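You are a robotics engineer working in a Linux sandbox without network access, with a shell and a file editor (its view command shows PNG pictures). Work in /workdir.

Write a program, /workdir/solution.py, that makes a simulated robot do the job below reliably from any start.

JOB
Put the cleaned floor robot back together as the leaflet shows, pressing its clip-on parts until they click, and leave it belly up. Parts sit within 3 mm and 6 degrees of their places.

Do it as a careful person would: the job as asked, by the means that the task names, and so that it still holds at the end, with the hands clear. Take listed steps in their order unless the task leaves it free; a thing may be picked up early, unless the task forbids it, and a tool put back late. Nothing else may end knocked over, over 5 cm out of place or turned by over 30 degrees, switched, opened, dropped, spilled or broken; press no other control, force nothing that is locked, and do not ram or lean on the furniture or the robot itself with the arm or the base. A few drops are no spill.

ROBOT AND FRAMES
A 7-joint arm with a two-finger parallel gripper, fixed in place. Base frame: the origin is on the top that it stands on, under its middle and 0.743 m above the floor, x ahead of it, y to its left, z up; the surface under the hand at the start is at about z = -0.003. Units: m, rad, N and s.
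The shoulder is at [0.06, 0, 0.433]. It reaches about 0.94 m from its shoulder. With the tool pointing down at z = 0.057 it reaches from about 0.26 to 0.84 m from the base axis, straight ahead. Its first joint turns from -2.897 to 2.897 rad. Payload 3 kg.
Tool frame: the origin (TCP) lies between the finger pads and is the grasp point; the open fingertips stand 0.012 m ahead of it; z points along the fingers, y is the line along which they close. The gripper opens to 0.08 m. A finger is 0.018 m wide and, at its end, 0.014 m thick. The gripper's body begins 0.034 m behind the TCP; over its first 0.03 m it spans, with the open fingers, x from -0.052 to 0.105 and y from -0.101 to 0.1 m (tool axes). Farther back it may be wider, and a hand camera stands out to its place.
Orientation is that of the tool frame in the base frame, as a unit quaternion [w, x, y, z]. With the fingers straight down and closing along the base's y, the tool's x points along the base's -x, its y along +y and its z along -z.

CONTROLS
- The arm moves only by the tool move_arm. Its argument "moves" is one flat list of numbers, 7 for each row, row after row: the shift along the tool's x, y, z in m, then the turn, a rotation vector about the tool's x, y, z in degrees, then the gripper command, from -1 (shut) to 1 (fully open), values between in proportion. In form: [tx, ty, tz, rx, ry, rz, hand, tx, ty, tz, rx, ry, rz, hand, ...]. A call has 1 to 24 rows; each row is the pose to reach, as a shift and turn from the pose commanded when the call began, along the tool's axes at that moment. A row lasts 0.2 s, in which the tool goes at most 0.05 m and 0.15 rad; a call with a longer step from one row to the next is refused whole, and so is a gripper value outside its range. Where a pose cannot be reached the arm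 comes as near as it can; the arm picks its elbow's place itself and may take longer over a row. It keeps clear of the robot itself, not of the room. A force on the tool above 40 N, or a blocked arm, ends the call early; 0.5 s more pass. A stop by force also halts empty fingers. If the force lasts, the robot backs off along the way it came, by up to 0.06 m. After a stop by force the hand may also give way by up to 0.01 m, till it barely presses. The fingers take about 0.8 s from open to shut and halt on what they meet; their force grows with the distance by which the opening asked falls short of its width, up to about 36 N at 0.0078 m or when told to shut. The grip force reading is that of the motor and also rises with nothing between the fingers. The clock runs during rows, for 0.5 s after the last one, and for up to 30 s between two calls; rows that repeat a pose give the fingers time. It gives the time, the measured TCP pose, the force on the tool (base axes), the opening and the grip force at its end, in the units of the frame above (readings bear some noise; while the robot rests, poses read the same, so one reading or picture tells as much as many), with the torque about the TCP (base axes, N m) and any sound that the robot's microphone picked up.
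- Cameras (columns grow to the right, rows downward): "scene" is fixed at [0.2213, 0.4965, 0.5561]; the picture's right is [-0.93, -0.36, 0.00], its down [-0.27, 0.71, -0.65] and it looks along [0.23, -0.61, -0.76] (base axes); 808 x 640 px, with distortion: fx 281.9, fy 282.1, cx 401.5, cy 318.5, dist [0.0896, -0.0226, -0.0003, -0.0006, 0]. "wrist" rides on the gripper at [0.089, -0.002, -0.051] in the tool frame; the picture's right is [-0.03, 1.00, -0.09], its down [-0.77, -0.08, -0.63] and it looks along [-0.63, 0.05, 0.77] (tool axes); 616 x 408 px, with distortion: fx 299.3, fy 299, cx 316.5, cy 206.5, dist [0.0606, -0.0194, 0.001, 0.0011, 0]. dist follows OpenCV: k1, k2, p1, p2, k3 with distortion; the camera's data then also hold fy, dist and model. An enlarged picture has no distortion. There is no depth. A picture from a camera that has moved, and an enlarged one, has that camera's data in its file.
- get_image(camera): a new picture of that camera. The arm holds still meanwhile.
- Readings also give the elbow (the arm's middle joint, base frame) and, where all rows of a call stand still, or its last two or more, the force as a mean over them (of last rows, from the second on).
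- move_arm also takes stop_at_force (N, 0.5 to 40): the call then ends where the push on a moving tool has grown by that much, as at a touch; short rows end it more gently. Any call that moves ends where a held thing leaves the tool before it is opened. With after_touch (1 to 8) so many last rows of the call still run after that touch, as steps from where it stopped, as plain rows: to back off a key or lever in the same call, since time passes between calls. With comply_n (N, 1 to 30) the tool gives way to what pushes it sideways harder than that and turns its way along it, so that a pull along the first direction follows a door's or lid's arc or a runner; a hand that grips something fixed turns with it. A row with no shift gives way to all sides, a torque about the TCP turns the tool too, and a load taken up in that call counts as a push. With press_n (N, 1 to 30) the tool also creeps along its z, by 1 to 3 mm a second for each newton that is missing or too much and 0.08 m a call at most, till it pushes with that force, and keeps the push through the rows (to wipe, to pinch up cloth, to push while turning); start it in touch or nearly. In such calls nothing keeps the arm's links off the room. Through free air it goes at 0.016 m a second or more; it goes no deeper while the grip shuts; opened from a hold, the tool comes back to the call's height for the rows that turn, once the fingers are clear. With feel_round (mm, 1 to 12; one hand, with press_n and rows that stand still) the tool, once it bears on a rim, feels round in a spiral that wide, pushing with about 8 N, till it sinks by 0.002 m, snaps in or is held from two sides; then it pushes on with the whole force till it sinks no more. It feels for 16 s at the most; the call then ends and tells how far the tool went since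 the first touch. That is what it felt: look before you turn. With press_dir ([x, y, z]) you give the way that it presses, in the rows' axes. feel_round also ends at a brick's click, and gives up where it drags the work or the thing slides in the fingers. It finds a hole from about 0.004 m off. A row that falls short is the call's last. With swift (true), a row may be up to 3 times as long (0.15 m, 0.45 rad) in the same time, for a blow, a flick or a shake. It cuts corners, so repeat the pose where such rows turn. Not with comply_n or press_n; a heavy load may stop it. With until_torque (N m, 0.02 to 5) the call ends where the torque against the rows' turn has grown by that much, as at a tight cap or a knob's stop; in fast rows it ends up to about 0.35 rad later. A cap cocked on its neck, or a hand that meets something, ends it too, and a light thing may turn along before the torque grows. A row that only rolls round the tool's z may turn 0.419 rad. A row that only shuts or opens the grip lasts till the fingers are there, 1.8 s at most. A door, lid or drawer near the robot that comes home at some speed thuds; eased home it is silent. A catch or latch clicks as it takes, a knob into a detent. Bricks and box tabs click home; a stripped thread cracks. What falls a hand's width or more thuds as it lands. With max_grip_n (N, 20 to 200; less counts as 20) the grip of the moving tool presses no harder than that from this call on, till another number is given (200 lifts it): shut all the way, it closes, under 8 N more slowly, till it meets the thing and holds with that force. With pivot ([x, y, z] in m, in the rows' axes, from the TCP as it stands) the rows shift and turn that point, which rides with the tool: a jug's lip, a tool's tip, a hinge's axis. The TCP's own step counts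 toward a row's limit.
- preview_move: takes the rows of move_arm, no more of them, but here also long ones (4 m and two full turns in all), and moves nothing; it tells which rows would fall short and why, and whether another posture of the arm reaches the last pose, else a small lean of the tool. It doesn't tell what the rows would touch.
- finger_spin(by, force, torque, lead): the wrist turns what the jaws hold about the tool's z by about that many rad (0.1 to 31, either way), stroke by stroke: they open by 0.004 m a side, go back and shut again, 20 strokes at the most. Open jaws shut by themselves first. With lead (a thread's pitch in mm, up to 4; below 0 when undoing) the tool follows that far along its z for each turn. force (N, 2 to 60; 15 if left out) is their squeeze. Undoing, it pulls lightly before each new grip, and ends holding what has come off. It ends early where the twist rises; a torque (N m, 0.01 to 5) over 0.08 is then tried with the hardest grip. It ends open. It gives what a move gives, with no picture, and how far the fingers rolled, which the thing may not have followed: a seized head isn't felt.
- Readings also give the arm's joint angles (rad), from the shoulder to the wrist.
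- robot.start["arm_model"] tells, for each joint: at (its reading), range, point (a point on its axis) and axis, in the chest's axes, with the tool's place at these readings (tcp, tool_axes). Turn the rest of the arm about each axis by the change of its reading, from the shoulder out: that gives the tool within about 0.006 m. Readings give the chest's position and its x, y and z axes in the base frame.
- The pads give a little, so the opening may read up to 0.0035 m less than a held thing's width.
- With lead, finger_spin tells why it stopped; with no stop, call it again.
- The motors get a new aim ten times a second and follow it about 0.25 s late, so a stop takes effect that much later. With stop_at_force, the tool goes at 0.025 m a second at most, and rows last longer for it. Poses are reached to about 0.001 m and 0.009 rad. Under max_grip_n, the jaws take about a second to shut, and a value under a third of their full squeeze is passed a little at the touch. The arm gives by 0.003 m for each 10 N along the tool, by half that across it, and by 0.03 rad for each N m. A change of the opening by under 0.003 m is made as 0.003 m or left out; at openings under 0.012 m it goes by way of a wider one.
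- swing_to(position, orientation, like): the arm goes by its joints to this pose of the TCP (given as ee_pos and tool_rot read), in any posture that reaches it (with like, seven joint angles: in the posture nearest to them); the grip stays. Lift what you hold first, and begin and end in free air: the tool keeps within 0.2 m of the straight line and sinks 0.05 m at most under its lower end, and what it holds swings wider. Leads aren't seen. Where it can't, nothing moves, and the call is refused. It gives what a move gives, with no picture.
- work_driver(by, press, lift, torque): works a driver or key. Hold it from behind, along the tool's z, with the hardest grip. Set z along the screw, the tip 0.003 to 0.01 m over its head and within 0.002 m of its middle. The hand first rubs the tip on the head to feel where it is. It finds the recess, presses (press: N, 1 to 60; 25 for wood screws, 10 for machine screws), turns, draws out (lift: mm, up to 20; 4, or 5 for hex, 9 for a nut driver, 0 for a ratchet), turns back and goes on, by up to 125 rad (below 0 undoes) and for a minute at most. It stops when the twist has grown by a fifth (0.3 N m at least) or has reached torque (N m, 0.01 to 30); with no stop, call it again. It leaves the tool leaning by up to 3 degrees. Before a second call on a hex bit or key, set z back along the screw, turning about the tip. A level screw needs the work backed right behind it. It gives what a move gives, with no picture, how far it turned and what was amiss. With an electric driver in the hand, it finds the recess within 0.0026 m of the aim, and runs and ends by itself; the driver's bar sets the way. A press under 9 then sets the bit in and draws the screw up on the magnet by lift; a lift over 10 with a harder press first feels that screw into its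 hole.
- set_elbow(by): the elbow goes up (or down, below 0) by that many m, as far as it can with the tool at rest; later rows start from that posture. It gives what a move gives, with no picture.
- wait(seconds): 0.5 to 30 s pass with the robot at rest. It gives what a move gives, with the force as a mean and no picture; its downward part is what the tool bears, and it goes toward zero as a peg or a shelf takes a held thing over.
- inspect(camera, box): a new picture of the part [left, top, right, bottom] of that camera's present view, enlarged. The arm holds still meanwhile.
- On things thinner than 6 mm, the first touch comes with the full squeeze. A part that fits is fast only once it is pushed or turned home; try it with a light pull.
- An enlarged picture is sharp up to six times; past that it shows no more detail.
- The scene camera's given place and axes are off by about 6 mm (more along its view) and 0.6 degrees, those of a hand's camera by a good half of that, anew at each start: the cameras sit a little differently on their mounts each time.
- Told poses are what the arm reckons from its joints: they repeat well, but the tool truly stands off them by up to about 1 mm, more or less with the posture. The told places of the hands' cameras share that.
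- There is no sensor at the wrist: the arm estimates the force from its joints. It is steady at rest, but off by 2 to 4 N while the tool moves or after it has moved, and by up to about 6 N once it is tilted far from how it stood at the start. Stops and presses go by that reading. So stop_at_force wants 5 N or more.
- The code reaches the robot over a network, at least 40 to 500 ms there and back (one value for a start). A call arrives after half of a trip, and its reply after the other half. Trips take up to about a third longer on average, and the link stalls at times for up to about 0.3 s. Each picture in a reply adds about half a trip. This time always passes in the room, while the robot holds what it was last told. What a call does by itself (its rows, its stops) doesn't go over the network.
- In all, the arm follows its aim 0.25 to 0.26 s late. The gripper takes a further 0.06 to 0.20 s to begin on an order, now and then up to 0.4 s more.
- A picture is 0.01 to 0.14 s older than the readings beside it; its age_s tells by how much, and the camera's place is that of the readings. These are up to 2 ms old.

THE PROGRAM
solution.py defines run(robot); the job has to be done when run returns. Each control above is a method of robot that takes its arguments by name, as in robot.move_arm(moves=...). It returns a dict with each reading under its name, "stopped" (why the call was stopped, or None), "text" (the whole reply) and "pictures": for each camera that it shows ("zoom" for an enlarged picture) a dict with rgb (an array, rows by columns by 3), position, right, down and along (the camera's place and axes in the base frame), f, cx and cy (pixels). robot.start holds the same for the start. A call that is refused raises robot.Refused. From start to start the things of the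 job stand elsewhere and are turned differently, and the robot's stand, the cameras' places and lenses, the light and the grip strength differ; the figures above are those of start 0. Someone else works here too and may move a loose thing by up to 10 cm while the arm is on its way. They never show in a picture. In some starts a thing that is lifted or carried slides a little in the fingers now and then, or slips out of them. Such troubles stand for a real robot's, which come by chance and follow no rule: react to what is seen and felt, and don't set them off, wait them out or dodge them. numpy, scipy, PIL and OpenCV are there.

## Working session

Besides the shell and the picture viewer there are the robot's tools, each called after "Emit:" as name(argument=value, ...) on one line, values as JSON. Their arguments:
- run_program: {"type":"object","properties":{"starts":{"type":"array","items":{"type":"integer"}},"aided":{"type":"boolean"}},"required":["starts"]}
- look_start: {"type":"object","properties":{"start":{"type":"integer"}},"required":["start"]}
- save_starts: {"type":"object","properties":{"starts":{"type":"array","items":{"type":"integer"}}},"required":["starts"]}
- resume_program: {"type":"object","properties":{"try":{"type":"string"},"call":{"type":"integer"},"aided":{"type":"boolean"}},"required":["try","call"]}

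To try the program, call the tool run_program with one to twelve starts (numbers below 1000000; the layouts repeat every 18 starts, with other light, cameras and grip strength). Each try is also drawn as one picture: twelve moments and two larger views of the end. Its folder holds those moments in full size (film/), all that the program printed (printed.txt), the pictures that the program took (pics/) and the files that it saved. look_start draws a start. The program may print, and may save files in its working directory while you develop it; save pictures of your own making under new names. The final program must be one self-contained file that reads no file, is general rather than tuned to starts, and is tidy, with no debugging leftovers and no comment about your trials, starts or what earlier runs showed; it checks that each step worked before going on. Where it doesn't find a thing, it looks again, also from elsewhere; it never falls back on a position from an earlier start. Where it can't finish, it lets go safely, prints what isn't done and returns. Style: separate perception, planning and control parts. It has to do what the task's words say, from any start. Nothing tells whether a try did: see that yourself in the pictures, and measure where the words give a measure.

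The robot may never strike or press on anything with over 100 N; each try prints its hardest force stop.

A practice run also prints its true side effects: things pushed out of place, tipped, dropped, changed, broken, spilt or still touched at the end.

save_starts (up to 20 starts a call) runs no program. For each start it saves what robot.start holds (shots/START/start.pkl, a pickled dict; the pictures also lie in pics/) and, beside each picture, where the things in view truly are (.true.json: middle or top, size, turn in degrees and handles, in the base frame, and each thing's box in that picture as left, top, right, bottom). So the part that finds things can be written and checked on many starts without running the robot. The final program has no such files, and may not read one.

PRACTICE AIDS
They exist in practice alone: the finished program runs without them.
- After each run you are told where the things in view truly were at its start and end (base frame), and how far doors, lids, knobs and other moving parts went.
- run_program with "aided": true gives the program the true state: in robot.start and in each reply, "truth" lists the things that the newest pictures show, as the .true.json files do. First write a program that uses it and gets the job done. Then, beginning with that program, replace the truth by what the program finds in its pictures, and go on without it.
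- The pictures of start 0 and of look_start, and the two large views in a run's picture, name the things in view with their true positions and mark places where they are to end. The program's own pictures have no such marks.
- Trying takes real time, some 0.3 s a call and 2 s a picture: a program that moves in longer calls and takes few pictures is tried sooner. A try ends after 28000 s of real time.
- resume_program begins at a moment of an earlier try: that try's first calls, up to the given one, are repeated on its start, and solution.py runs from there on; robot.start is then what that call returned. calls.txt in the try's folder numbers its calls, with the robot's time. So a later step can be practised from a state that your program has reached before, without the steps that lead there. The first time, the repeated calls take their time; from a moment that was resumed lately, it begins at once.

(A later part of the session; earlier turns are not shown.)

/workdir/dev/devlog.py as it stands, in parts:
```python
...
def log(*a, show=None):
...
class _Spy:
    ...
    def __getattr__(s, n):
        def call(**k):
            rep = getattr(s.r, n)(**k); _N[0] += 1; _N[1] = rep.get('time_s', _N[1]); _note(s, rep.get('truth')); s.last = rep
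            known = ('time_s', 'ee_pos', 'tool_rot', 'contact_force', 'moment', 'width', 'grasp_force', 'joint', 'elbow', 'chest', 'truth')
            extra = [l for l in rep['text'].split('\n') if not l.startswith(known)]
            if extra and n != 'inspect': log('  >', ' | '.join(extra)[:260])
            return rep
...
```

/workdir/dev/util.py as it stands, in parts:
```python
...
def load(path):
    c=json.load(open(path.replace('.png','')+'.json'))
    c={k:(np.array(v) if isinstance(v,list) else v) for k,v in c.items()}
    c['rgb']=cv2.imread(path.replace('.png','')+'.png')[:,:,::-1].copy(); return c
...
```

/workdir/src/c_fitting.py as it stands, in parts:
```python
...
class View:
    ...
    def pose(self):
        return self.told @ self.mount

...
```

```bash
cd /workdir && cat src/c_fitting.py src/d_finding.py
```

```text
# ======================================================================================
# Perception: pictures and model fitting
# ======================================================================================

def told_pose(picture):
    """The camera's pose as the robot reports it."""
    u, _, vt = np.linalg.svd(np.c_[picture["right"], picture["down"], picture["along"]])
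    return frame(picture["position"], u @ vt)


class View:
    """An undistorted picture. `mount` is the shared correction of the camera's told pose,
    `screens` are solids in the base frame that may hide things."""

    def __init__(self, picture, mount, screens=()):
        self.rgb = np.asarray(picture["rgb"])
        self.f, self.centre = picture["f"], np.array([picture["cx"], picture["cy"]])
        self.told, self.mount, self.screens = told_pose(picture), mount, list(screens)
        self._blurred = {}
        self.brightness = np.median(self.tones(1)[::8, ::8])

    @property
    def pose(self):
        return self.told @ self.mount

    def project(self, points):
        """Pixels and depths of points in the base frame."""
        local = transform(inverse(self.pose), points)
        depth = np.maximum(local[..., 2], 1e-6)
        return local[..., :2] / depth[..., None] * self.f + self.centre, depth

    def shows(self, points, screens=()):
        pixels, _ = self.project(points)
        inside = ((pixels > 3) & (pixels < np.array(self.rgb.shape[1::-1]) - 4)).all(1)
        for solid in (*self.screens, *screens):
            inside[inside] = ~solid.hides(points[inside], self.pose[:3, 3], MM)
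        return inside

    def tones(self, blur):
        """Square-root tones, which even out the grain, smoothed by about `blur` pixels."""
        level = int(np.clip(np.round(2 * np.log2(max(blur, 0.5))), -1, 8))
        if level not in self._blurred:
            tones = np.sqrt((self.rgb.astype(np.float32) + 8) / 263)
            self._blurred[level] = cv2.GaussianBlur(tones, (0, 0), 2 ** (level / 2))
        return self._blurred[level]


def sample(image, pixels):
    flat = pixels.reshape(len(pixels), -1, 2).astype(np.float32)
    values = cv2.remap(image, flat, None, cv2.INTER_LINEAR, borderMode=cv2.BORDER_REPLICATE)
    return values.reshape(pixels.shape[:-1] + image.shape[2:])


class EdgeMatch:
    """Picture edges found across the visible edges of a shape, within `reach` metres of them."""
    STEPS = 10

    def __init__(self, view, shape, pose, scale, reach, screens):
        eye = view.pose[:3, 3]
        index, local, weight = shape.seen_from(transform(inverse(pose), eye) / scale)
        points = transform(pose, local * scale)
        keep = view.shows(points, screens)
        self.view, self.index, self.points = view, index[keep], points[keep]
        self.facing = index
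        self.weight = weight[keep]
        if keep.any():
            self._search(shape.samples[self.index], pose, reach)

    def _search(self, rows, pose, reach):
        view = self.view
        pixels, depth = view.project(self.points)
        self.pixel_size = depth / view.f
        along = view.project(self.points + 1e-4 * rows[:, 3:6] @ pose[:3, :3].T)[0] - pixels
        self.weight = self.weight * np.minimum(np.linalg.norm(along, axis=1) * self.pixel_size / 1e-4, 1)
        along = unit(along)
        normal = np.c_[-along[:, 1], along[:, 0]]
        self.in_camera = np.c_[normal, -(normal * (pixels - view.centre)).sum(1) / view.f]
        self.direction = self.in_camera @ view.pose[:3, :3].T

        step = np.maximum(reach / self.STEPS / self.pixel_size, 0.6)
        ticks = np.arange(-self.STEPS - 2, self.STEPS + 3)
        grid = (ticks[:, None, None] * normal[:, None, None]
                + np.array([-3, -1.5, 0, 1.5, 3])[:, None] * along[:, None, None])
        profile = sample(view.tones(0.8 * np.median(step)),
                         pixels[:, None, None] + grid * step[:, None, None, None]).mean(2)
        change = profile[:, 2:] - profile[:, :-2]
        slope = np.sqrt((change ** 2).mean(2))
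        before, middle, after = slope[:, :-2], slope[:, 1:-1], slope[:, 2:]
        peak = (middle >= before) & (middle > after) & (change[:, 1:-1].sum(2) * rows[:, 14:15] <= 0)
        fine = 0.5 * (after - before) / np.maximum(2 * middle - before - after, 1e-9)
        self.offset = (ticks[2:-2] + np.clip(fine, -0.5, 0.5)) * (step * self.pixel_size)[:, None]
        self.strength = (peak * middle ** 2 / (middle ** 2 + 0.015 ** 2)
                         * np.sqrt(middle / (middle.max(1, keepdims=True) + 1e-9)))

    def pull(self, moved, spread):
        """Per sample that has moved by `moved`: how far off its edge is and how sure that is."""
        spread = np.hypot(spread, 0.5 * self.pixel_size)
        gap = self.offset - np.reshape(moved, (-1, 1))
        vote = self.strength * np.exp(-0.5 * (gap / spread[:, None]) ** 2)
        total = vote.sum(1)
        return (vote * gap).sum(1) / (total + 1e-9), total / (total + 0.15), spread


@dataclass
class Fit:
    """A fitted pose; `support` is the share of the visible edges that the pictures bear out."""
    pose: np.ndarray
    scale: float
    support: float = 0.0
    in_sight: float = 0.0
    matches: list = field(default_factory=list)


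FLAT = (0.02, 0.02, 0.002, 0.003, 0.003, 0.3)
RESTING = (0.02, 0.02, 0.001, 0.05, 0.05, 0.3)
FREE = (0.02, 0.02, 0.01, 0.15, 0.15, 0.3)
ROLLING = (0.02, 0.02, 0.01, 0.0, 0.15, 0.3)
IN_JAWS = (0.002, 0.0005, 0.0015, 0.01, 0.05, 0.015)
SLID_IN_JAWS = (0.006, 0.0005, 0.004, 0.01, 0.2, 0.015)
UNMOVED = (0.001, 0.001, 0.0007, 0.003, 0.003, 0.005)
MOUNT_SLACK = (0.004, 0.004, 0.004, 0.008, 0.008, 0.008)
STATION_SLACK = 0.25 * MM


def fit_shape(shape, views, pose, scale, slack=FREE, reaches=(6, 4, 2.5, 1.5, 0.8), screens=(),
              scale_slack=0.0, calibrate=False, pivot=None):
    """Moves a shape's pose till its edges lie on those in the views.

    `slack` is how far the pose may be off along and about the axes of `pivot`, a frame that rides
    with the shape (its own by default); `reaches` are the search widths in mm. With `calibrate` the camera mount shared by the views is corrected too.
    Each place from which pictures were taken may be off a little, as the arm's poses are.
    """
    places = [tuple(np.round(view.told[:3, 3] / 0.005)) for view in views]
    stations = list(dict.fromkeys(places))
    prior = np.r_[slack, scale_slack, np.array(MOUNT_SLACK) * calibrate,
                  [STATION_SLACK * (len(stations) > 1)] * (3 * len(stations))]
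    total = np.zeros(len(prior))
    pivot = pose if pivot is None else pivot
    on_pivot = inverse(pivot) @ pose
    for reach in reaches:
        matches, jacobians = [], []
        for view, place in zip(views, places):
            match = EdgeMatch(view, shape, pose, scale, reach * MM, screens)
            if len(match.index):
                matches.append(match)
                jacobians.append(edge_jacobian(match, pivot, scale, stations.index(place), len(prior)) * prior)
        if not matches:
            return Fit(pose, scale)
        step = np.zeros(len(prior))
        for spread in reach * MM * np.array([0.5, 0.5, 0.4, 0.33, 0.27, 0.22, 0.22]):
            normal, force = np.eye(len(prior)), -(total + step)
            for match, jacobian in zip(matches, jacobians):
                gap, sure, noise = match.pull(jacobian @ step, spread)
                weighted = jacobian.T * (match.weight * sure / noise ** 2 / 8)
                normal, force = normal + weighted @ jacobian, force + weighted @ gap
            step += np.linalg.solve(normal, force)
        total += step
        step = step * prior
        pivot = pivot @ frame(step[:3], rotation(step[3:6]))
        pose = pivot @ on_pivot
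        scale += step[6]
        if calibrate:
            views[0].mount[:] = views[0].mount @ frame(step[7:10], rotation(step[10:13]))
    return judge(shape, views, pose, scale, screens, max(reaches[-1], 1.5))


def edge_jacobian(match, pivot, scale, station, size):
    """How the samples move across their edges with pose, scale, camera mount and station."""
    lever, across = transform(inverse(pivot), match.points), match.direction @ pivot[:3, :3]
    in_camera = transform(inverse(match.view.pose), match.points)
    jacobian = np.zeros((len(lever), size))
    jacobian[:, :13] = np.c_[across, np.cross(lever, across), (lever * across).sum(1) / scale,
                             -match.in_camera, -np.cross(in_camera, match.in_camera)]
    jacobian[:, 13 + 3 * station:16 + 3 * station] = match.direction
    return jacobian


def judge(shape, views, pose, scale, screens=(), reach=1.5):
    """How well the views bear out a shape at a pose."""
    matches = [EdgeMatch(view, shape, pose, scale, reach * MM, screens) for view in views]
    matches = [match for match in matches if len(match.index)]
    if not matches:
        return Fit(pose, scale)
    found = sum((match.pull(0.0, 0.2 * reach * MM)[1] * match.weight).sum() for match in matches)
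    support = 1.15 * found / sum(match.weight.sum() for match in matches)
    shown = np.concatenate([match.index for match in matches])
    return Fit(pose, scale, support, max(np.isin(match.facing, shown).mean() for match in matches), matches)


# ======================================================================================
# Perception: finding things
# ======================================================================================

class Chart:
    """Views redrawn on planes parallel to the x-y plane of `ground`, out to `half` either way."""

    def __init__(self, views, ground, half, cell=2 * MM, screens=()):
        self.views, self.ground, self.cell, self.screens = views, ground, cell, screens
        counts = [fft.next_fast_len(int(2 * reach / cell)) for reach in half]
        xs, ys = np.meshgrid(*((np.arange(count) - count / 2) * cell for count in counts))
        self.points = transform(ground, np.stack([xs, ys, 0 * xs], -1))
        self._edges = {}

    def redraw(self, view, height=0.0):
        """A view's tones on the plane at a height, and where it shows that plane."""
        points = self.points + height * self.ground[:3, 2]
        pixels, depth = view.project(points)
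        coarse = points[::3, ::3]
        shown = view.shows(coarse.reshape(-1, 3), self.screens).reshape(coarse.shape[:2])
        shown = cv2.resize(shown.astype(np.float32), depth.shape[::-1]) > 0.99
        return sample(view.tones(0.4 * self.cell * view.f / np.median(depth[::9, ::9])), pixels), shown

    def edges(self, height):
        """The spectrum of the edges at a height; each is a phasor of twice its direction."""
        level = round(height / (2 * self.cell))
        if level not in self._edges:
            total, seen = 0.0, 1e-6
            for view in self.views:
                tones, shown = self.redraw(view, 2 * self.cell * level)
                dx, dy = (cv2.Sobel(tones, -1, *order, scale=0.25) for order in ((1, 0), (0, 1)))
                xx, yy, xy = (cv2.transform(a * b, np.ones((1, 3)) / 3) for a, b in ((dx, dx), (dy, dy), (dx, dy)))
                total, seen = total + (yy - xx - 2j * xy) * shown / (xx + yy + 0.025 ** 2), seen + shown
            self._edges[level] = fft.fft2(ndimage.gaussian_filter((total / seen).astype(np.complex64), 0.8))
        return self._edges[level]

    def outline(self, shape, scale, side):
        """A shape's outline from above or below: the edges at its height, its points and phasors."""
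        index, points, weight = shape.seen_from(10 * side * EZ)
        order = np.argsort(points[:, 2])
        height = points[order[np.searchsorted(np.cumsum(weight[order]), weight.sum() / 2)], 2]
        weight = weight * (np.abs(points[:, 2] - height) < 0.015)
        phasors = (shape.samples[index, 3:5] @ (1, 1j)) ** 2 * weight / weight.sum()
        return self.edges(height * scale), points[:, :2] @ (1, 1j) * scale / self.cell, phasors

    def candidates(self, shape, scale, yaws, count):
        """The likeliest poses of a shape that stands on the ground, turned within a range."""
        outlines = [self.outline(shape, scale, side) for side in ((1, -1) if shape.solids else (1,))]
        turns = int((yaws[1] - yaws[0]) * np.abs(outlines[0][1]).max() / 2) + 1
        best, best_yaw = np.zeros((2, *self.points.shape[:2]), np.float32)
        for yaw in np.linspace(*yaws, turns, endpoint=False):
            spectrum = 0.0
            for (edges, spokes, phasors), share in zip(outlines, (1.0, 0.7)):
                turned, kernel = spokes * np.exp(1j * yaw), np.zeros_like(edges)
                cells = np.rint([turned.imag, turned.real]).astype(int) % np.reshape(best.shape, (2, 1))
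                np.add.at(kernel, tuple(cells), share * phasors * np.exp(2j * yaw))
                spectrum = spectrum + edges * fft.fft2(kernel).conj()
            score = fft.ifft2(spectrum).real
            best_yaw[score > best] = yaw
            best = np.maximum(best, score)
        peaks = np.argwhere((best == cv2.dilate(best, np.ones((7, 7)))) & (best > 0.1))
        peaks = sorted(map(tuple, peaks), key=lambda cell: -best[cell])[:count]
        return [frame(self.points[cell], self.ground[:3, :3]) @ frame(yaw=best_yaw[cell]) for cell in peaks]


def paint_match(paint, pose, scale, views):
    """How well a part at this pose would have the colour of its kind, from 0 to 1."""
    spots = transform(pose, np.array(list(product(paint.xs, paint.ys, [paint.z]))) * MM * scale)
    scores = [0.0]
    for view in views:
        shown = spots[view.shows(spots)]
        if 2 * len(shown) >= len(spots):
            tones = sample(view.tones(1), view.project(shown)[0][None])[0]
            colour = tones @ np.exp(2j * np.pi * np.arange(3) / 3) / tones.mean(1)
            traits = np.c_[np.degrees(np.angle(colour)) % 360, np.abs(colour), tones.mean(1) / view.brightness]
            low, high = np.array([paint.hue, paint.saturation, paint.brightness]).T
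            miss = (traits - np.clip(traits, low, high)) / (10, 0.06, 0.1)
            scores.append(np.exp(-0.5 * (miss ** 2).sum(1)).mean())
    return max(scores)


def merit(kind, fit, views):
    """How sure it is that a fit shows a part of this kind."""
    return fit.support * (0.6 + 0.4 * paint_match(kind.paint, fit.pose, fit.scale, views)) * min(1, fit.in_sight + 0.5)


def sightings(kind, chart, scale, is_free):
    """Free places at which the chart may show a part of this kind, with merits, likely ones first."""
    poses = [pose for pose in chart.candidates(kind.shape, scale, (0, kind.period), 80) if is_free(kind, pose)][:40]
    odds = [(0.1 + paint_match(kind.paint, pose, scale, chart.views)) / (rank + 5) for rank, pose in enumerate(poses)]
    for k in np.argsort(odds)[::-1][:6]:
        views = [view for view in chart.views if view.shows(transform(poses[k], kind.shape.samples[::20, :3])).any()]
        fit = fit_shape(kind.shape, views, poses[k], scale, FLAT, (6, 4), chart.screens)
        fit = fit_shape(kind.shape, views, fit.pose, scale, RESTING, (3, 2), chart.screens)
        yield merit(kind, fit, views), fit.pose


def find_body(views, middle):
    """The best fit of the body to views from high above a point of the bench."""
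    poses = Chart(views, frame(middle), (0.6, 0.6), 3 * MM, World.STAND).candidates(BODY, 0.96, (0, 2 * np.pi), 3)
    fits = [fit_shape(BODY, views, pose, 0.96, FLAT, (10, 7, 5, 3, 2), World.STAND, 0.03) for pose in poses]
    return max(fits, key=lambda fit: fit.support * fit.in_sight, default=Fit(np.eye(4), 1.0))


def find_leaflet(views, world):
    """The best fit of the leaflet, which stands behind the body."""
    screens = world.STAND + world.hull()
    chart = Chart(views, world.in_body(0, 400, -8), (0.55, 0.3), 3 * MM, screens)
    fits = [fit_shape(LEAFLET, views, pose, 1.0, FLAT, (25, 15, 8, 5, 3), screens, 0.02)
            for pose in chart.candidates(LEAFLET, 1.0, (-0.8, 0.8), 8)]
    return max(fits, key=lambda fit: fit.support * fit.in_sight, default=Fit(np.eye(4), 1.0))


def find_heaps(chart):
    """Pillars that stand for the heaps of red and orange cloth on a chart."""
    seen, red = 0, 0
    for view in chart.views:
        tones, shown = chart.redraw(view, 0.04)
        seen, red = seen + shown, red + shown * (tones[..., 0] > 1.22 * tones[..., 1])
    mask = cv2.morphologyEx((2 * red > seen).astype(np.uint8), cv2.MORPH_CLOSE, np.ones((5, 5)))
    mask = cv2.morphologyEx(mask, cv2.MORPH_OPEN, cv2.getStructuringElement(cv2.MORPH_ELLIPSE, (int(0.055 / chart.cell),) * 2))
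    stride = int(0.04 / chart.cell)
    inward = cv2.distanceTransform(mask, cv2.DIST_L2, 3)[::stride, ::stride] * chart.cell
    return [Solid(frame(point), np.array([0.024, 0.024, min(0.04 + depth, 0.12)]), True)
            for point, depth in zip(chart.points[::stride, ::stride][inward > 0], inward[inward > 0])]


def is_bare(views, pose, half):
    """Whether the bench is plain in a rectangle. None if no view shows all of it."""
    chart = Chart(views, pose, half)
    for view in views:
        tones, shown = chart.redraw(view)
        if shown.all():
            return bool((cv2.morphologyEx(tones, cv2.MORPH_GRADIENT, np.ones((3, 3))).max(2) > 0.06).sum() < 4)
    return None


def fit_resting(kind, views, pose, scale, ground, screens):
    """The better fit of a part: from the pose given, or from lying flat at the height `ground`."""
    slack = ROLLING if kind is ROLLER else FREE
    level = frame((*pose[:2, 3], ground), yaw=yaw_of(pose))
    level = fit_shape(kind.shape, views, level, scale, FLAT, (8, 5, 3), screens).pose
    return max((fit_shape(kind.shape, views, guess, scale, slack, reaches, screens)
                for guess, reaches in ((pose, (6, 3, 1.5, 0.8)), (level, (2, 1.2, 0.8)))), key=lambda fit: fit.support)


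def fit_held(shape, views, tool, held, scale):
    """The fit of a part between the fingers, which may have slid or turned from the pose `held`."""
    best = fit_shape(shape, views, tool @ held, scale, IN_JAWS, (2, 1.2, 0.6), pivot=tool)
    needed = best.support + 0.02
    slides = [(x, z, 0) for x, z in product((-5, 0, 5), (0, 4))] + [(0, 0, 0.12), (0, 0, -0.12)]
    for rank, (x, z, pitch) in enumerate(slides + list(product((0, -9, 9), (1, 8), (0, 0.2, -0.2, 0.45, -0.45)))):
        if rank >= len(slides) and best.support > 0.8:
            break
        pivot = tool @ frame((x * MM, 0, z * MM), rotation(EY * pitch))
        fit = fit_shape(shape, views, pivot @ held, scale, SLID_IN_JAWS, (5, 3, 1.5, 0.8), pivot=pivot)
        if fit.support > needed:
            best, needed = fit, fit.support
    return best


def chevron_side(pose, scale, views):
    """Above zero if the chevrons on top of the roller point along its y, else below."""
    chart = Chart(views, frame(pose[:3, 3], yaw=yaw_of(pose)), (0.064, 0.008), 0.5 * MM)
    slant = fft.ifft2(chart.edges(28 * MM * scale)).imag[2:-2]
    return -(slant * np.linspace(-1, 1, slant.shape[1])).mean()
```

```bash
cd /workdir && sed -n 1,3p runs/020_start5/log.txt | cut -c1-400; grep '  >' runs/020_start5/log.txt | sed 's/^[0-9]* [0-9]*: *//' | sed 's/[-0-9.]\+/N/g' | sort | uniq -c | sort -rn | head -20 | cut -c1-300
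```

```text
3 4:   > mean force: [0.76, 1.97, 0.92] 
7 4: body 0.907 1 0.966 
12 8: leaflet 0.762 1 <-48.3 202.9 -0.0|0.9 0.9 -5.3> 
    175 > stops so far: N, the hardest at N N 
     89 > mean force: [N, N, N] | stops so far: N, the hardest at N N 
      9 > stops so far: N, the hardest at N N | stopped in row N: the force on the tool changed by as much as was asked; the commanded pose now lies on the row's line, as far along as the tool got 
      9 > mean force: [N, N, N] | heard: snap | stops so far: N, the hardest at N N 
      4 > mean force: [N, N, N] 
      1 > stopped in row N: the force on the tool changed by as much as was asked; the commanded pose now lies on the row's line, as far along as the tool got 
      1 > mean force: [N, N, N] | stops so far: N, the hardest at N N | stopped in row N: the force on the tool passed its limit at N N (the readings are from after the stop); the commanded pose is now the measured one 
      1 > mean force: [N, N, N] | heard: snap | stops so far: N, the hardest at N N | stopped in row N: the force on the tool passed its limit at N N (the readings are from after the stop); the commanded pose is now the measured one 
```

```bash
cd /workdir && python3 - <<'E'
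s=open('dev/devlog.py').read()
s=s.replace("'chest', 'truth')","'chest', 'truth', 'mean force', 'stops so far')")
s=s.replace("if extra and n != 'inspect': log('  >', ' | '.join(extra)[:260])","if extra and n != 'inspect': log('  >', ' | '.join(extra).replace('the force on the tool changed by as much as was asked', 'touch').split('; the commanded')[0][:200])")
open('dev/devlog.py','w').write(s)
E
cat > lg <<'E'
#!/bin/bash
# lg [run-glob] [grep]
d=$(ls -d /workdir/runs/*$1 | tail -1); sed 's/mean force: \[[^]]*\] *|\? *//; s/stops so far: [0-9]*, the hardest at [0-9.]* N *|\? *//; s/; the commanded pose.*//; s/the force on the tool changed by as much as was asked/touch/; s/-0\.0\b/0/g; s/\b0\.0\b/0/g' $d/log.txt | grep -v '> *$' | grep -E "${2:-.}" | cut -c1-${3:-220}
E
./lg 020_start5 . 130 | awk '$1>=60' | grep -v checkpoint
```

```text
64 86: examined battery pack 0.978 0.978 1 {2.8 -0.9 1.1|0 t8}  #2
64 86: grasp battery pack 0.127 0 True 0.0728 0.08 
66 89: confirm 0.974 0.983 1 {2.6 -1.0 1.2|0 t8}  #3
69 94: gripped 0.0724 0.0728 [0.1 0.5 1.6] 
71 95: in hand 0.953 0.9 <-0.4 -0.1 -0.3|0.2 0.1 0.2> {1.9 -0.4 1.1|0 t8}  #4
73 100: refused [0.442 0.291 0.002 2.8 0.037 0.049 -2.93] [0.318 0.395 0.264 2.58 2.61 -0.207 0.885] 
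74 104: refused [0.391 0.339 0.119 2.7 1.27 -0.075 -0.974] [0.318 0.395 0.264 2.58 2.61 -0.207 0.885] 
77 108: in hand 0.994 0.905 <0.3 0 -0.2|0.1 -0.5 0.1> {-1.1 1.3 0.5|-0 t0}  #5
77 108: body 0.869 0.28 <-0.6 0.9 -0.4|0.1 0.1 0> 1  #6
80 115: release at 41.87 0 
85 123:   ~ moved battery pack [0 0 -17] 0 
85 123:   > stopped in row 11: touch
86 125:   > stopped in row 3: the force on the tool passed its limit at 40 N (the readings are from after the stop)
86 125: press 0 [-0.5 2.6 0.9] 
87 126: pushed battery pack 22.5 
88 127: SEATED battery pack 22.5 0 {-0.9 1.9 2.1|0 t0} 
91 133: examined battery cover 0.974 0.974 1 {-1.1 -0.7 -0.1|-0 t2}  #7
91 133: grasp battery cover 0.0187 0 True 0.0115 0.027 
93 136: confirm 0.955 0.962 1 {-1.0 -0.3 1.5|-0 t1}  #8
97 142: gripped 0.0105 0.0115 [0.6 0.9 3.2] 
99 143: in hand 0.969 0.721 <0.2 -0.2 -0.9|-0.2 0.6 0> {-0.1 -0.5 1.9|0 t0}  #9
104 150: in hand 0.876 0.717 <0 0 -0.1|0 0 -0.2> {1.7 -0.9 2.5|1 t0}  #10
104 150: body 0.909 0.306 <-0.4 -0.1 0.3|0.1 0 0> 2  #11
107 157:   > heard: snap | 
107 157: press -0.0012 [-2.2 3.1 27.8] 
108 159: release at 63.87 1 
110 161: SEATED battery cover 63 1 {1.2 -1.7 0.8|0 t0} 
113 167: examined brush roller 0.904 0.904 1 {-1.0 -0.1 2.9|180 t0}  #12
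113 167: grasp brush roller 0.0201 0 True 0.0297 0.046 
116 170: confirm 0.887 0.902 0.996 {-0.7 0.2 2.4|-0 t0}  #13
120 176: gripped 0.029 0.0297 [-1.5 2.3 3] 
123 178: in hand 0.955 0.806 <0.1 -0.1 -0.9|0 0.2 -0.3> {0.5 0.4 2.7|0 t0}  #14
127 181: in hand 0.95 0.841 <0.5 -0.1 -0.6|0 -0.4 0.1> {0.4 0.8 3.1|0 t0}  #15
127 181: body 0.943 0.227 <1.5 -0.5 0|-0.2 -0.1 -0.1> 2  #16
129 185: release at 54.05 0 
130 187:   ~ moved brush roller [0 0 -11] 0 
134 193:   > stopped in row 10: touch
135 195: press -0.0007 [-4 -0.8 31.3] 
136 197: pushed brush roller 39.39 
137 198: SEATED brush roller 39.39 0 {1.1 1.3 2.1|-0 t0} 
140 202: examined axle clip 0.994 0.994 1 {0.4 -0.7 2.8|1 t1}  #17
140 202: grasp axle clip 0.216 0.193 True 0.0287 0.045 
142 205: confirm 0.997 1 1 {0.5 -0.8 1.4|1 t1}  #18
146 211: gripped 0.0276 0.0287 [-1 2.6 2.1] 
148 213: in hand 0.994 0.629 <-0.4 0 0.1|0.1 0.4 -0.1> {0.3 -0.5 2.0|-0 t1}  #19
151 218: in hand 0.986 0.621 <0.7 -0.2 -0.7|-0.1 1.6 0.2> {-0.7 0.6 1.7|-0 t2}  #20
151 218: body 0.866 0.182 <-0.4 -0.1 0.2|0 -0.1 0.1> 1  #21
154 224:   > heard: snap | 
154 224: press -0.0013 [-6.2 -6.6 29.8] 
155 226: release at 60.88 1 
157 229: SEATED axle clip 60 1 {-0.2 -0.1 0.7|0 t0} 
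161 234: examined axle clip 0.995 0.995 1 {0.4 0.2 4.2|0 t2}  #22
161 234: grasp axle clip 0.0432 0 True 0.0287 0.045 
163 237: confirm 0.983 0.984 1 {0.8 0.2 1.6|0 t1}  #23
167 243: gripped 0.0276 0.0287 [1.2 0.5 3.6] 
169 244: in hand 1.01 0.614 <-0.1 0 -0.1|0.2 1.0 -0.2> {0.4 0.3 2.2|1 t1}  #24
173 251: in hand 0.987 0.629 <0.2 -0.1 0|0 0.5 0> {0.8 0.3 1.4|0 t0}  #25
173 251: body 0.943 0.221 <0 -0.1 -0.3|0 0 0> 1  #26
176 257:   > heard: snap | 
176 257: press -0.0017 [-5.2 -0.6 27.6] 
177 259: release at 60.73 1 
179 262: SEATED axle clip 60 1 {0.2 0.1 0.6|0 t0} 
182 266: examined brush guard 0.897 0.918 1 {-0.5 0.2 3.1|-0 t1}  #27
182 266: grasp brush guard 0.0397 0 True 0.0134 0.029 
184 271: confirm 0.91 0.921 1 {-0.7 0.2 2.4|-0 t0}  #28
188 278: gripped 0.0126 0.0134 [-0.1 2.8 1.8] 
191 279: in hand 0.955 0.853 <-0.3 -0.1 0|-0.1 -0.2 0> {-0.8 -0.1 2.5|-0 t0}  #29
198 287: in hand 0.949 0.853 <0 0 -0.1|0 0 0> {-0.4 -0.3 2.3|0 t0}  #30
198 287: body 0.987 0.333 <0.3 -0.1 0.3|-0.1 0 0> 4  #31
201 295:   > heard: snap | 
201 295: press -0.0014 [-6.6 -0.8 29.6] 
202 296: release at 63.24 1 
204 299: SEATED brush guard 63 1 {0.3 -0.3 2.0|0 t0} 
207 302: examined wheel module 0.935 0.962 1 {-3.8 3.1 -5.9|0 t3}  #32
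207 302: grasp wheel module 0.137 0 True 0.0172 0.033 
209 308: confirm 0.921 0.965 1 {-0.9 0 0.1|-0 t1}  #33
213 314: gripped 0.0168 0.0172 [-1.2 1.9 2.6] 
215 316: in hand 0.958 0.64 <-0.4 -0.1 -0.2|-0.2 0.1 0> {-1.4 0.5 0|-0 t1}  #34
215 316: refused [-0.304 0.548 0.225 2.45 2.51 -0.206 0.291] [0.0523 0.162 -0.0222 2.87 -0.00946 0.105 -0.153] 
215 316: refused [-0.304 0.548 0.225 2.45 2.51 -0.206 0.291] [-0.126 0.355 0.101 2.66 1.25 -0.0503 0.069] 
220 322: in hand 0.964 0.645 <-0.7 0 0|-0.1 0.9 0> {1.0 -0.1 0.8|0 t1}  #35
220 322: body 0.996 0.0759 <0.3 0.2 -0.1|0 0 0> 2  #36
223 330:   > stopped in row 10: touch
223 330: release at 37.48 0 
228 336:   > stopped in row 6: touch
229 339:   ~ moved wheel module [0 0 -16] 0 
229 339:   > heard: snap | 
229 339: press -0.0163 [-6.5 0.2 25.1] 
230 340: pushed wheel module 20.31 
231 341: SEATED wheel module 20.31 1 {0.5 -0.7 1.3|0 t0} 
234 346: examined wheel module 0.873 0.963 1 {-0.4 -0.8 0.6|-0 t0}  #37
234 346: grasp wheel module 0.0384 0 True 0.0172 0.033 
236 349: confirm 0.944 0.945 1 {-0.3 -0.6 1.1|-0 t0}  #38
240 354: gripped 0.0168 0.0172 [-1 1.2 2.5] 
242 356: in hand 0.942 0.64 <-0.6 -0.1 0.5|0.4 0.2 0> {-1.2 -0.3 0.4|-0 t0}  #39
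246 359: in hand 0.943 0.64 <0.2 0 -0.2|0.2 -0.1 0.1> {-1.5 0.3 1.3|-0 t0}  #40
246 359: body 0.992 0.074 <-0.5 0.3 0.3|0 0 0> 2  #41
249 367:   > stopped in row 10: touch
249 367: release at 36.99 0 
254 374:   > stopped in row 6: touch
255 376:   ~ moved wheel module [0 0 -15] 0 
255 376:   > heard: snap | 
255 376: press -0.0152 [-5.1 -2.6 29.8] 
256 377: pushed wheel module 20.58 
257 379: SEATED wheel module 20.58 1 {-0.5 -0.1 1.2|0 t0} 
260 383: examined dust box 0.935 0.935 1 {0.8 0.3 1.5|0 t0}  #42
260 383: grasp dust box 0.00305 0 True 0.0479 0.064 
262 385: confirm 0.92 0.924 1 {1.1 -0.4 0.9|0 t1}  #43
266 392: gripped 0.0473 0.0479 [0.1 3.3 2] 
268 393: in hand 0.984 0.652 <-0.2 0.1 -1.0|-0.6 0.2 -0.4> {0.7 0.1 1.4|1 t1}  #44
272 398: in hand 0.971 0.696 <0.2 -0.1 -0.3|-0.4 -0.1 0> {0.6 -0.2 2.2|1 t0}  #45
272 398: body 0.976 0.0832 <-0.1 0.2 -0.6|0 0.1 0> 2  #46
275 405: release at 48.22 0 
276 406:   ~ moved dust box [0 -1 -17] 0 
280 412:   > stopped in row 12: touch
281 415: press -0.0004 [-8.7 -1.6 28.6] 
282 416: pushed dust box 29.01 
283 417: SEATED dust box 29.01 0 {0.4 -0.6 1.0|0 t0} 
286 422: examined mesh screen 0.985 0.985 1 {0.2 -1.1 1.9|0 t0}  #47
286 422: grasp mesh screen 0.153 0 True 0.00766 0.024 
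288 426: confirm 0.965 0.956 1 {0.4 -1.1 1.5|0 t1}  #48
292 433: gripped 0.0066 0.00766 [-0.7 2.4 1.6] 
294 434: in hand 0.993 0.49 <1.2 -0.1 0.2|-0.2 -1.2 0> {-0.7 -0.9 1.0|0 t0}  #49
298 442: in hand 0.958 0.493 <-0.1 0.1 0.2|0.4 -0.2 -0.2> {-0.5 1.0 1.4|0 t0}  #50
298 442: body 0.908 0.0274 <-0.2 -0.1 0.2|0 0 0> 2  #51
300 447: release at 71.07 0 
301 448:   ~ moved mesh screen [0 0 -20] 0 
305 455:   > stopped in row 13: touch
306 457: press -0.0001 [-6.6 -1.2 29.8] 
307 459: pushed mesh screen 49.92 
308 460: SEATED mesh screen 49.92 0 {0.3 0.3 1.0|0 t0} 
311 465: examined pleated filter 0.977 0.977 1 {0.8 1.2 3.3|0 t10}  #52
311 465: grasp pleated filter 1.43 1.26 True 0.0479 0.057 
313 469: confirm 0.945 0.947 1 {0.7 0.9 2.7|0 t10}  #53
317 475: gripped 0.0469 0.0479 [-0.6 0.9 3] 
319 476: in hand 0.944 0.726 <0.4 -0.1 -0.1|-0.2 0.3 0> {-0.2 0 1.9|0 t10}  #54
324 483: in hand 0.963 0.801 <-0.1 0 -0.1|-0.2 0 0> {0.1 -0.7 2.3|0 t0}  #55
324 483: body 0.974 0.0594 <0.5 0 0.1|0 0 0> 2  #56
327 490: press -0.0008 [-1.1 -2.5 27.1] 
328 492: press -0.0001 [-2.2 -2.9 29.9] 
329 494: release at 70.75 0 
334 501:   > stopped in row 6: touch
335 503: press -0.0005 [-5.6 -2.1 29.2] 
336 505: pushed pleated filter 69.83 
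337 506: SEATED pleated filter 69.83 0 {0.2 -0.5 1.8|0 t0} 
340 511: examined mop plate 0.934 0.934 1 {0.8 -3.2 -1.0|0 t9}  #57
340 511: grasp mop plate 1.89 1.71 True 0.0306 0.04 
343 518: confirm 0.819 0.871 0.647 {0.4 -0.5 0.7|0 t0}  #58
347 524: gripped 0.0297 0.0306 [-0.1 2.2 0.6] 
352 525: in hand 0.999 0.486 <-1.2 0 -0.2|0.1 0.1 -0.1> {-1.0 -0.3 1.5|0 t0}  #59
358 530: in hand 1 0.486 <-0.5 0 0.3|0 0.3 -0.1> {-1.1 -0.3 1.5|0 t0}  #60
358 530: body 0.999 0.00914 <0 0.1 0|0 0 0> 4  #61
362 538:   > heard: snap | 
362 538: press -0.0016 [-8.1 -3.6 31] 
363 540: release at 65.26 1 
365 543: SEATED mop plate 66 1 {-0.2 -0.8 1.4|0 t0} 
368 547: examined side brush 0.937 0.937 1 {-3.6 -0.7 2.0|0 t1}  #62
368 547: grasp side brush 0.018 0 True 0.023 0.039 
370 550: confirm 0.942 0.96 0.932 {-3.6 -0.6 1.2|0 t0}  #63
374 557: gripped 0.0213 0.023 [-0.5 2 1.1] 
376 558: in hand 0.972 0.474 <-0.6 0 0.7|0.1 -0.5 -0.1> {-3.4 -0.2 0.9|0 t0}  #64
378 563: in hand 0.954 0.528 <0.1 0 0.4|-0.1 -1.2 0.1> {-1.8 -1.1 0.6|0 t1}  #65
378 563: body 0.94 0.064 <-1.1 1.1 -0.5|0 0 0> 1  #66
382 571:   > heard: snap | 
382 571: press -0.0016 [-2.1 0 28] 
383 573: release at 67.19 1 
385 575: SEATED side brush 67.3 1 {-0.8 -0.4 0.2|0 t0} 
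389 582: examined side brush 0.943 0.943 1 {-2.0 -0.3 1.4|1 t0}  #67
389 582: grasp side brush 0.0454 0 True 0.023 0.039 
391 586: confirm 0.957 0.975 0.882 {-1.9 -0.3 0.6|1 t1}  #68
394 591:   ~ moved side brush [21 -49 0] -3 
395 593: gripped 0 0.023 [-0.4 1.3 2.3] 
395 593: TROUBLE side brush the jaws did not shut on it 
402 602: relocated 0.935 <0.4 -0.8 0.4|0.1 -0.2 0>  #69
404 605: examined side brush 0.959 0.959 0.647 {-1.6 0.2 1.9|0 t1}  #70
404 605: grasp side brush 0.233 0 True 0.023 0.039 
406 610: confirm 0.942 0.953 0.894 {-1.4 0.2 -0.2|-0 t1}  #71
410 616: gripped 0.0217 0.023 [0.1 1.3 0.9] 
412 618: in hand 0.944 0.698 <0.4 0 -0.9|0 -1.4 -0.1> {-1.4 0.3 0.9|0 t2}  #72
415 621: in hand 0.922 0.767 <0.3 -0.1 -0.3|-0.1 0.2 0.3> {-1.2 0.5 1.1|-0 t0}  #73
415 621: body 0.879 0.0841 <-0.8 0.7 -0.1|0.1 0.1 -0.1> 1  #74
419 629:   > heard: snap | 
419 629: press -0.0012 [-4.6 1.5 29.8] 
420 630: release at 68.36 1 
422 633: SEATED side brush 67.3 1 {-1.0 0.9 0|-0 t0} 
425 639: examined ball caster 0.952 0.952 1 {0.5 0.5 2.6|-13 t0}  #75
425 639: grasp ball caster 0.0129 0 True 0.0266 0.043 
427 641: confirm 0.946 0.956 1 {0.6 0.3 1.9|-11 t0}  #76
431 647: gripped 0.0248 0.0266 [0.9 1.1 2.6] 
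433 648: in hand 0.963 0.742 <-0.1 -0.1 0|0 0.3 0> {-0.3 0.5 1.7|-11 t1}  #77
434 651: refused [1.23 0.677 0.024 1.87 -0.037 0.597 -0.44] [0.335 0.25 0.334 2.75 2.66 -0.173 0.949] 
438 658: in hand 0.957 0.742 <0.4 -0.1 -0.3|0 -0.4 0> {-1.4 -2.1 1.5|-12 t0}  #78
438 658: body 0.978 0.0631 <0 0.8 0|0 0 0> 1  #79
441 664: release at 56.15 0 
446 671:   > stopped in row 6: touch
447 672:   > heard: snap | stopped in row 4: the force on the tool passed its limit at 40 N (the readings are from after the stop)
447 672: press -0.0013 [-0.2 0.4 1.4] 
448 674: pushed ball caster 53.32 
449 675: SEATED ball caster 53.32 1 {-0.9 -2.1 -2.6|-12 t0} 
449 675: real time 1138 cpu 77.97 
```

```bash
cd /workdir && ls runs/020_start5 | head -30 | tr '\n' ' '; ls runs/020_start5/pics | head -12 | tr '\n' ' '; ls runs; cat shots/5/*scene*.true.json 2>/dev/null | head -c 600; ls shots/5 shots/5/pics
```

```text
calls.txt ck110.pkl ck137.pkl ck157.pkl ck179.pkl ck204.pkl ck231.pkl ck257.pkl ck283.pkl ck308.pkl ck337.pkl ck365.pkl ck385.pkl ck402.pkl ck422.pkl ck59.pkl ck88.pkl film film.png fit001.jpg fit002.jpg fit003.jpg fit004.jpg fit005.jpg fit006.jpg fit007.jpg fit008.jpg fit009.jpg fit010.jpg fit011.jpg 000_scene.json 000_scene.png 000_wrist.json 000_wrist.png 004_zoom.json 004_zoom.png 005_zoom.json 005_zoom.png 006_zoom.json 006_zoom.png 007_zoom.json 007_zoom.png 002_start1
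003_start7
005_start7
006_start7
007_start7
008_start7
009_start7
010_start0
010_start14
011_start7
012_start7
013_start7
014_start0
015_start0
016_start0
017_start0
018_start18
018_start19
018_start20
018_start21
018_start22
018_start23
018_start24
018_start25
018_start26
019_start27
019_start28
019_start29
019_start30
019_start31
019_start32
019_start33
019_start34
019_start35
020_start5
shots/5:
pics
start.pkl

shots/5/pics:
000_scene.json
000_scene.png
000_scene.true.json
000_wrist.json
000_wrist.png
000_wrist.true.json
```

```bash
cd /workdir && python3 - <<'E'
import cv2,numpy as np,glob,json
fs=sorted(glob.glob('runs/020_start5/pics/0[01]*_zoom.png'))
print(fs)
ims=[cv2.imread(f) for f in fs[4:8]]
cv2.imwrite('v.png',np.vstack([np.hstack(ims[:2]),np.hstack(ims[2:])]))
t=json.load(open('shots/5/pics/000_scene.true.json'))
for x in (t if isinstance(t,list) else t['things']): print({k:v for k,v in x.items() if k!='box'})
E
ls runs/020_start5/film
```

```text
['runs/020_start5/pics/004_zoom.png', 'runs/020_start5/pics/005_zoom.png', 'runs/020_start5/pics/006_zoom.png', 'runs/020_start5/pics/007_zoom.png', 'runs/020_start5/pics/010_zoom.png', 'runs/020_start5/pics/011_zoom.png', 'runs/020_start5/pics/012_zoom.png', 'runs/020_start5/pics/013_zoom.png', 'runs/020_start5/pics/015_zoom.png', 'runs/020_start5/pics/018_zoom.png']
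{'name': 'floor robot body', 'centre': [0.369, 0.126, 0.039], 'size': [0.287, 0.287, 0.074], 'yaw': -79.0, 'tilt': 0, 'foot_top_z': [0.002, 0.076]}
{'name': 'battery pack', 'centre': [0.475, -0.33, 0.017], 'size': [0.073, 0.036, 0.036], 'yaw': 93.0, 'tilt': 8, 'foot_top_z': [-0.006, 0.04]}
{'name': 'brush roller', 'centre': [0.352, 0.453, 0.017], 'size': [0.191, 0.031, 0.031], 'yaw': -84.0, 'tilt': 5, 'foot_top_z': [0.001, 0.034]}
{'name': 'dust box', 'centre': [0.189, 0.501, 0.024], 'size': [0.105, 0.048, 0.044], 'yaw': 70.0, 'tilt': 0, 'foot_top_z': [0.002, 0.046]}
{'name': 'mesh screen', 'centre': [0.453, -0.082, 0.011], 'size': [0.098, 0.04, 0.017], 'yaw': 90.0, 'tilt': 0, 'foot_top_z': [0.002, 0.019]}
{'name': 'pleated filter', 'centre': [0.34, -0.334, 0.008], 'size': [0.105, 0.048, 0.016], 'yaw': -7.0, 'tilt': 10, 'foot_top_z': [-0.007, 0.022]}
{'name': 'battery cover', 'centre': [0.281, -0.249, 0.009], 'size': [0.09, 0.071, 0.014], 'yaw': 99.0, 'tilt': 0, 'foot_top_z': [0.002, 0.016]}
{'name': 'brush guard', 'centre': [0.485, 0.522, 0.013], 'size': [0.151, 0.071, 0.022], 'yaw': -143.0, 'tilt': 0, 'foot_top_z': [0.002, 0.024]}
{'name': 'axle clip', 'centre': [0.246, 0.441, 0.011], 'size': [0.016, 0.029, 0.017], 'yaw': 24.0, 'tilt': 0, 'foot_top_z': [0.002, 0.019]}
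{'name': 'wheel module', 'centre': [0.312, 0.326, 0.034], 'size': [0.03, 0.08, 0.063], 'yaw': 70.0, 'tilt': 0, 'foot_top_z': [0.002, 0.065]}
{'name': 'side brush', 'centre': [0.195, 0.359, 0.01], 'size': [0.074, 0.085, 0.015], 'yaw': 36.0, 'tilt': 0, 'foot_top_z': [0.002, 0.017]}
{'name': 'axle clip', 'centre': [0.055, 0.355, 0.003], 'size': [0.016, 0.029, 0.017], 'yaw': 8.0, 'tilt': 0, 'foot_top_z': [-0.006, 0.012]}
{'name': 'wheel module', 'centre': [0.352, -0.069, 0.034], 'size': [0.03, 0.08, 0.063], 'yaw': 103.0, 'tilt': 0, 'foot_top_z': [0.002, 0.065]}
{'name': 'side brush', 'centre': [0.358, -0.143, 0.01], 'size': [0.074, 0.085, 0.015], 'yaw': 120.0, 'tilt': 0, 'foot_top_z': [0.002, 0.017]}
{'name': 'ball caster', 'centre': [0.256, 0.599, 0.01], 'size': [0.027, 0.027, 0.031], 'yaw': 80.0, 'tilt': 0, 'foot_top_z': [-0.006, 0.025]}
{'name': 'mop plate', 'centre': [0.532, -0.157, 0.01], 'size': [0.182, 0.031, 0.015], 'yaw': 95.0, 'tilt': 0, 'foot_top_z': [0.002, 0.017]}
00_0s.png
01_25s.png
02_79s.png
03_106s.png
04_136s.png
05_170s.png
06_224s.png
07_279s.png
08_349s.png
09_431s.png
10_568s.png
11_675s.png
```

View /workdir/v.png

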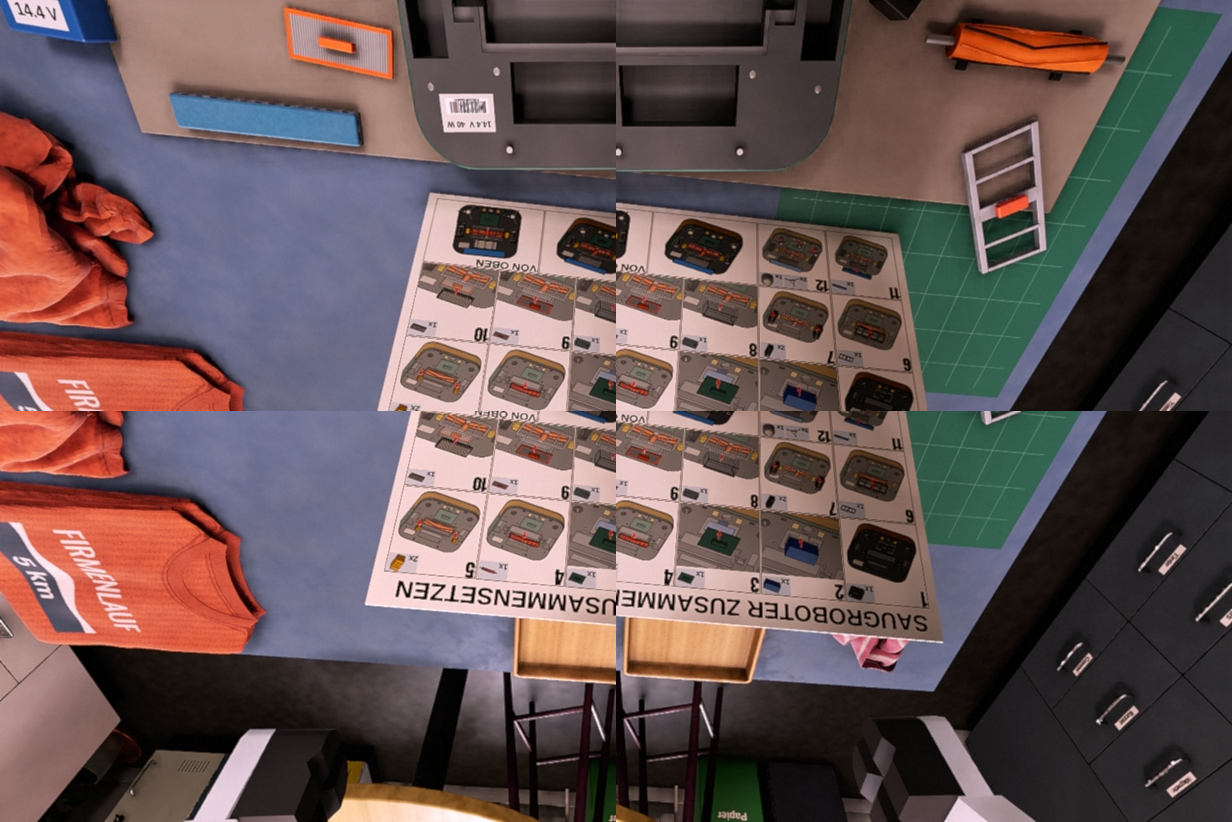

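```bash
cd /workdir && python3 - <<'E'
import cv2,numpy as np
im=cv2.imread('runs/020_start5/film.png');print(im.shape)
h=im.shape[0]
cv2.imwrite('v.png',im[int(h*.55):])
E
cat runs/020_start5/printed.txt | head -20; ls runs/020_start5 | grep -v -E 'fit|ck'
```

```text
(1000, 1280, 3)
calls.txt
film
film.png
log.txt
pics
printed.txt
solution.py
```

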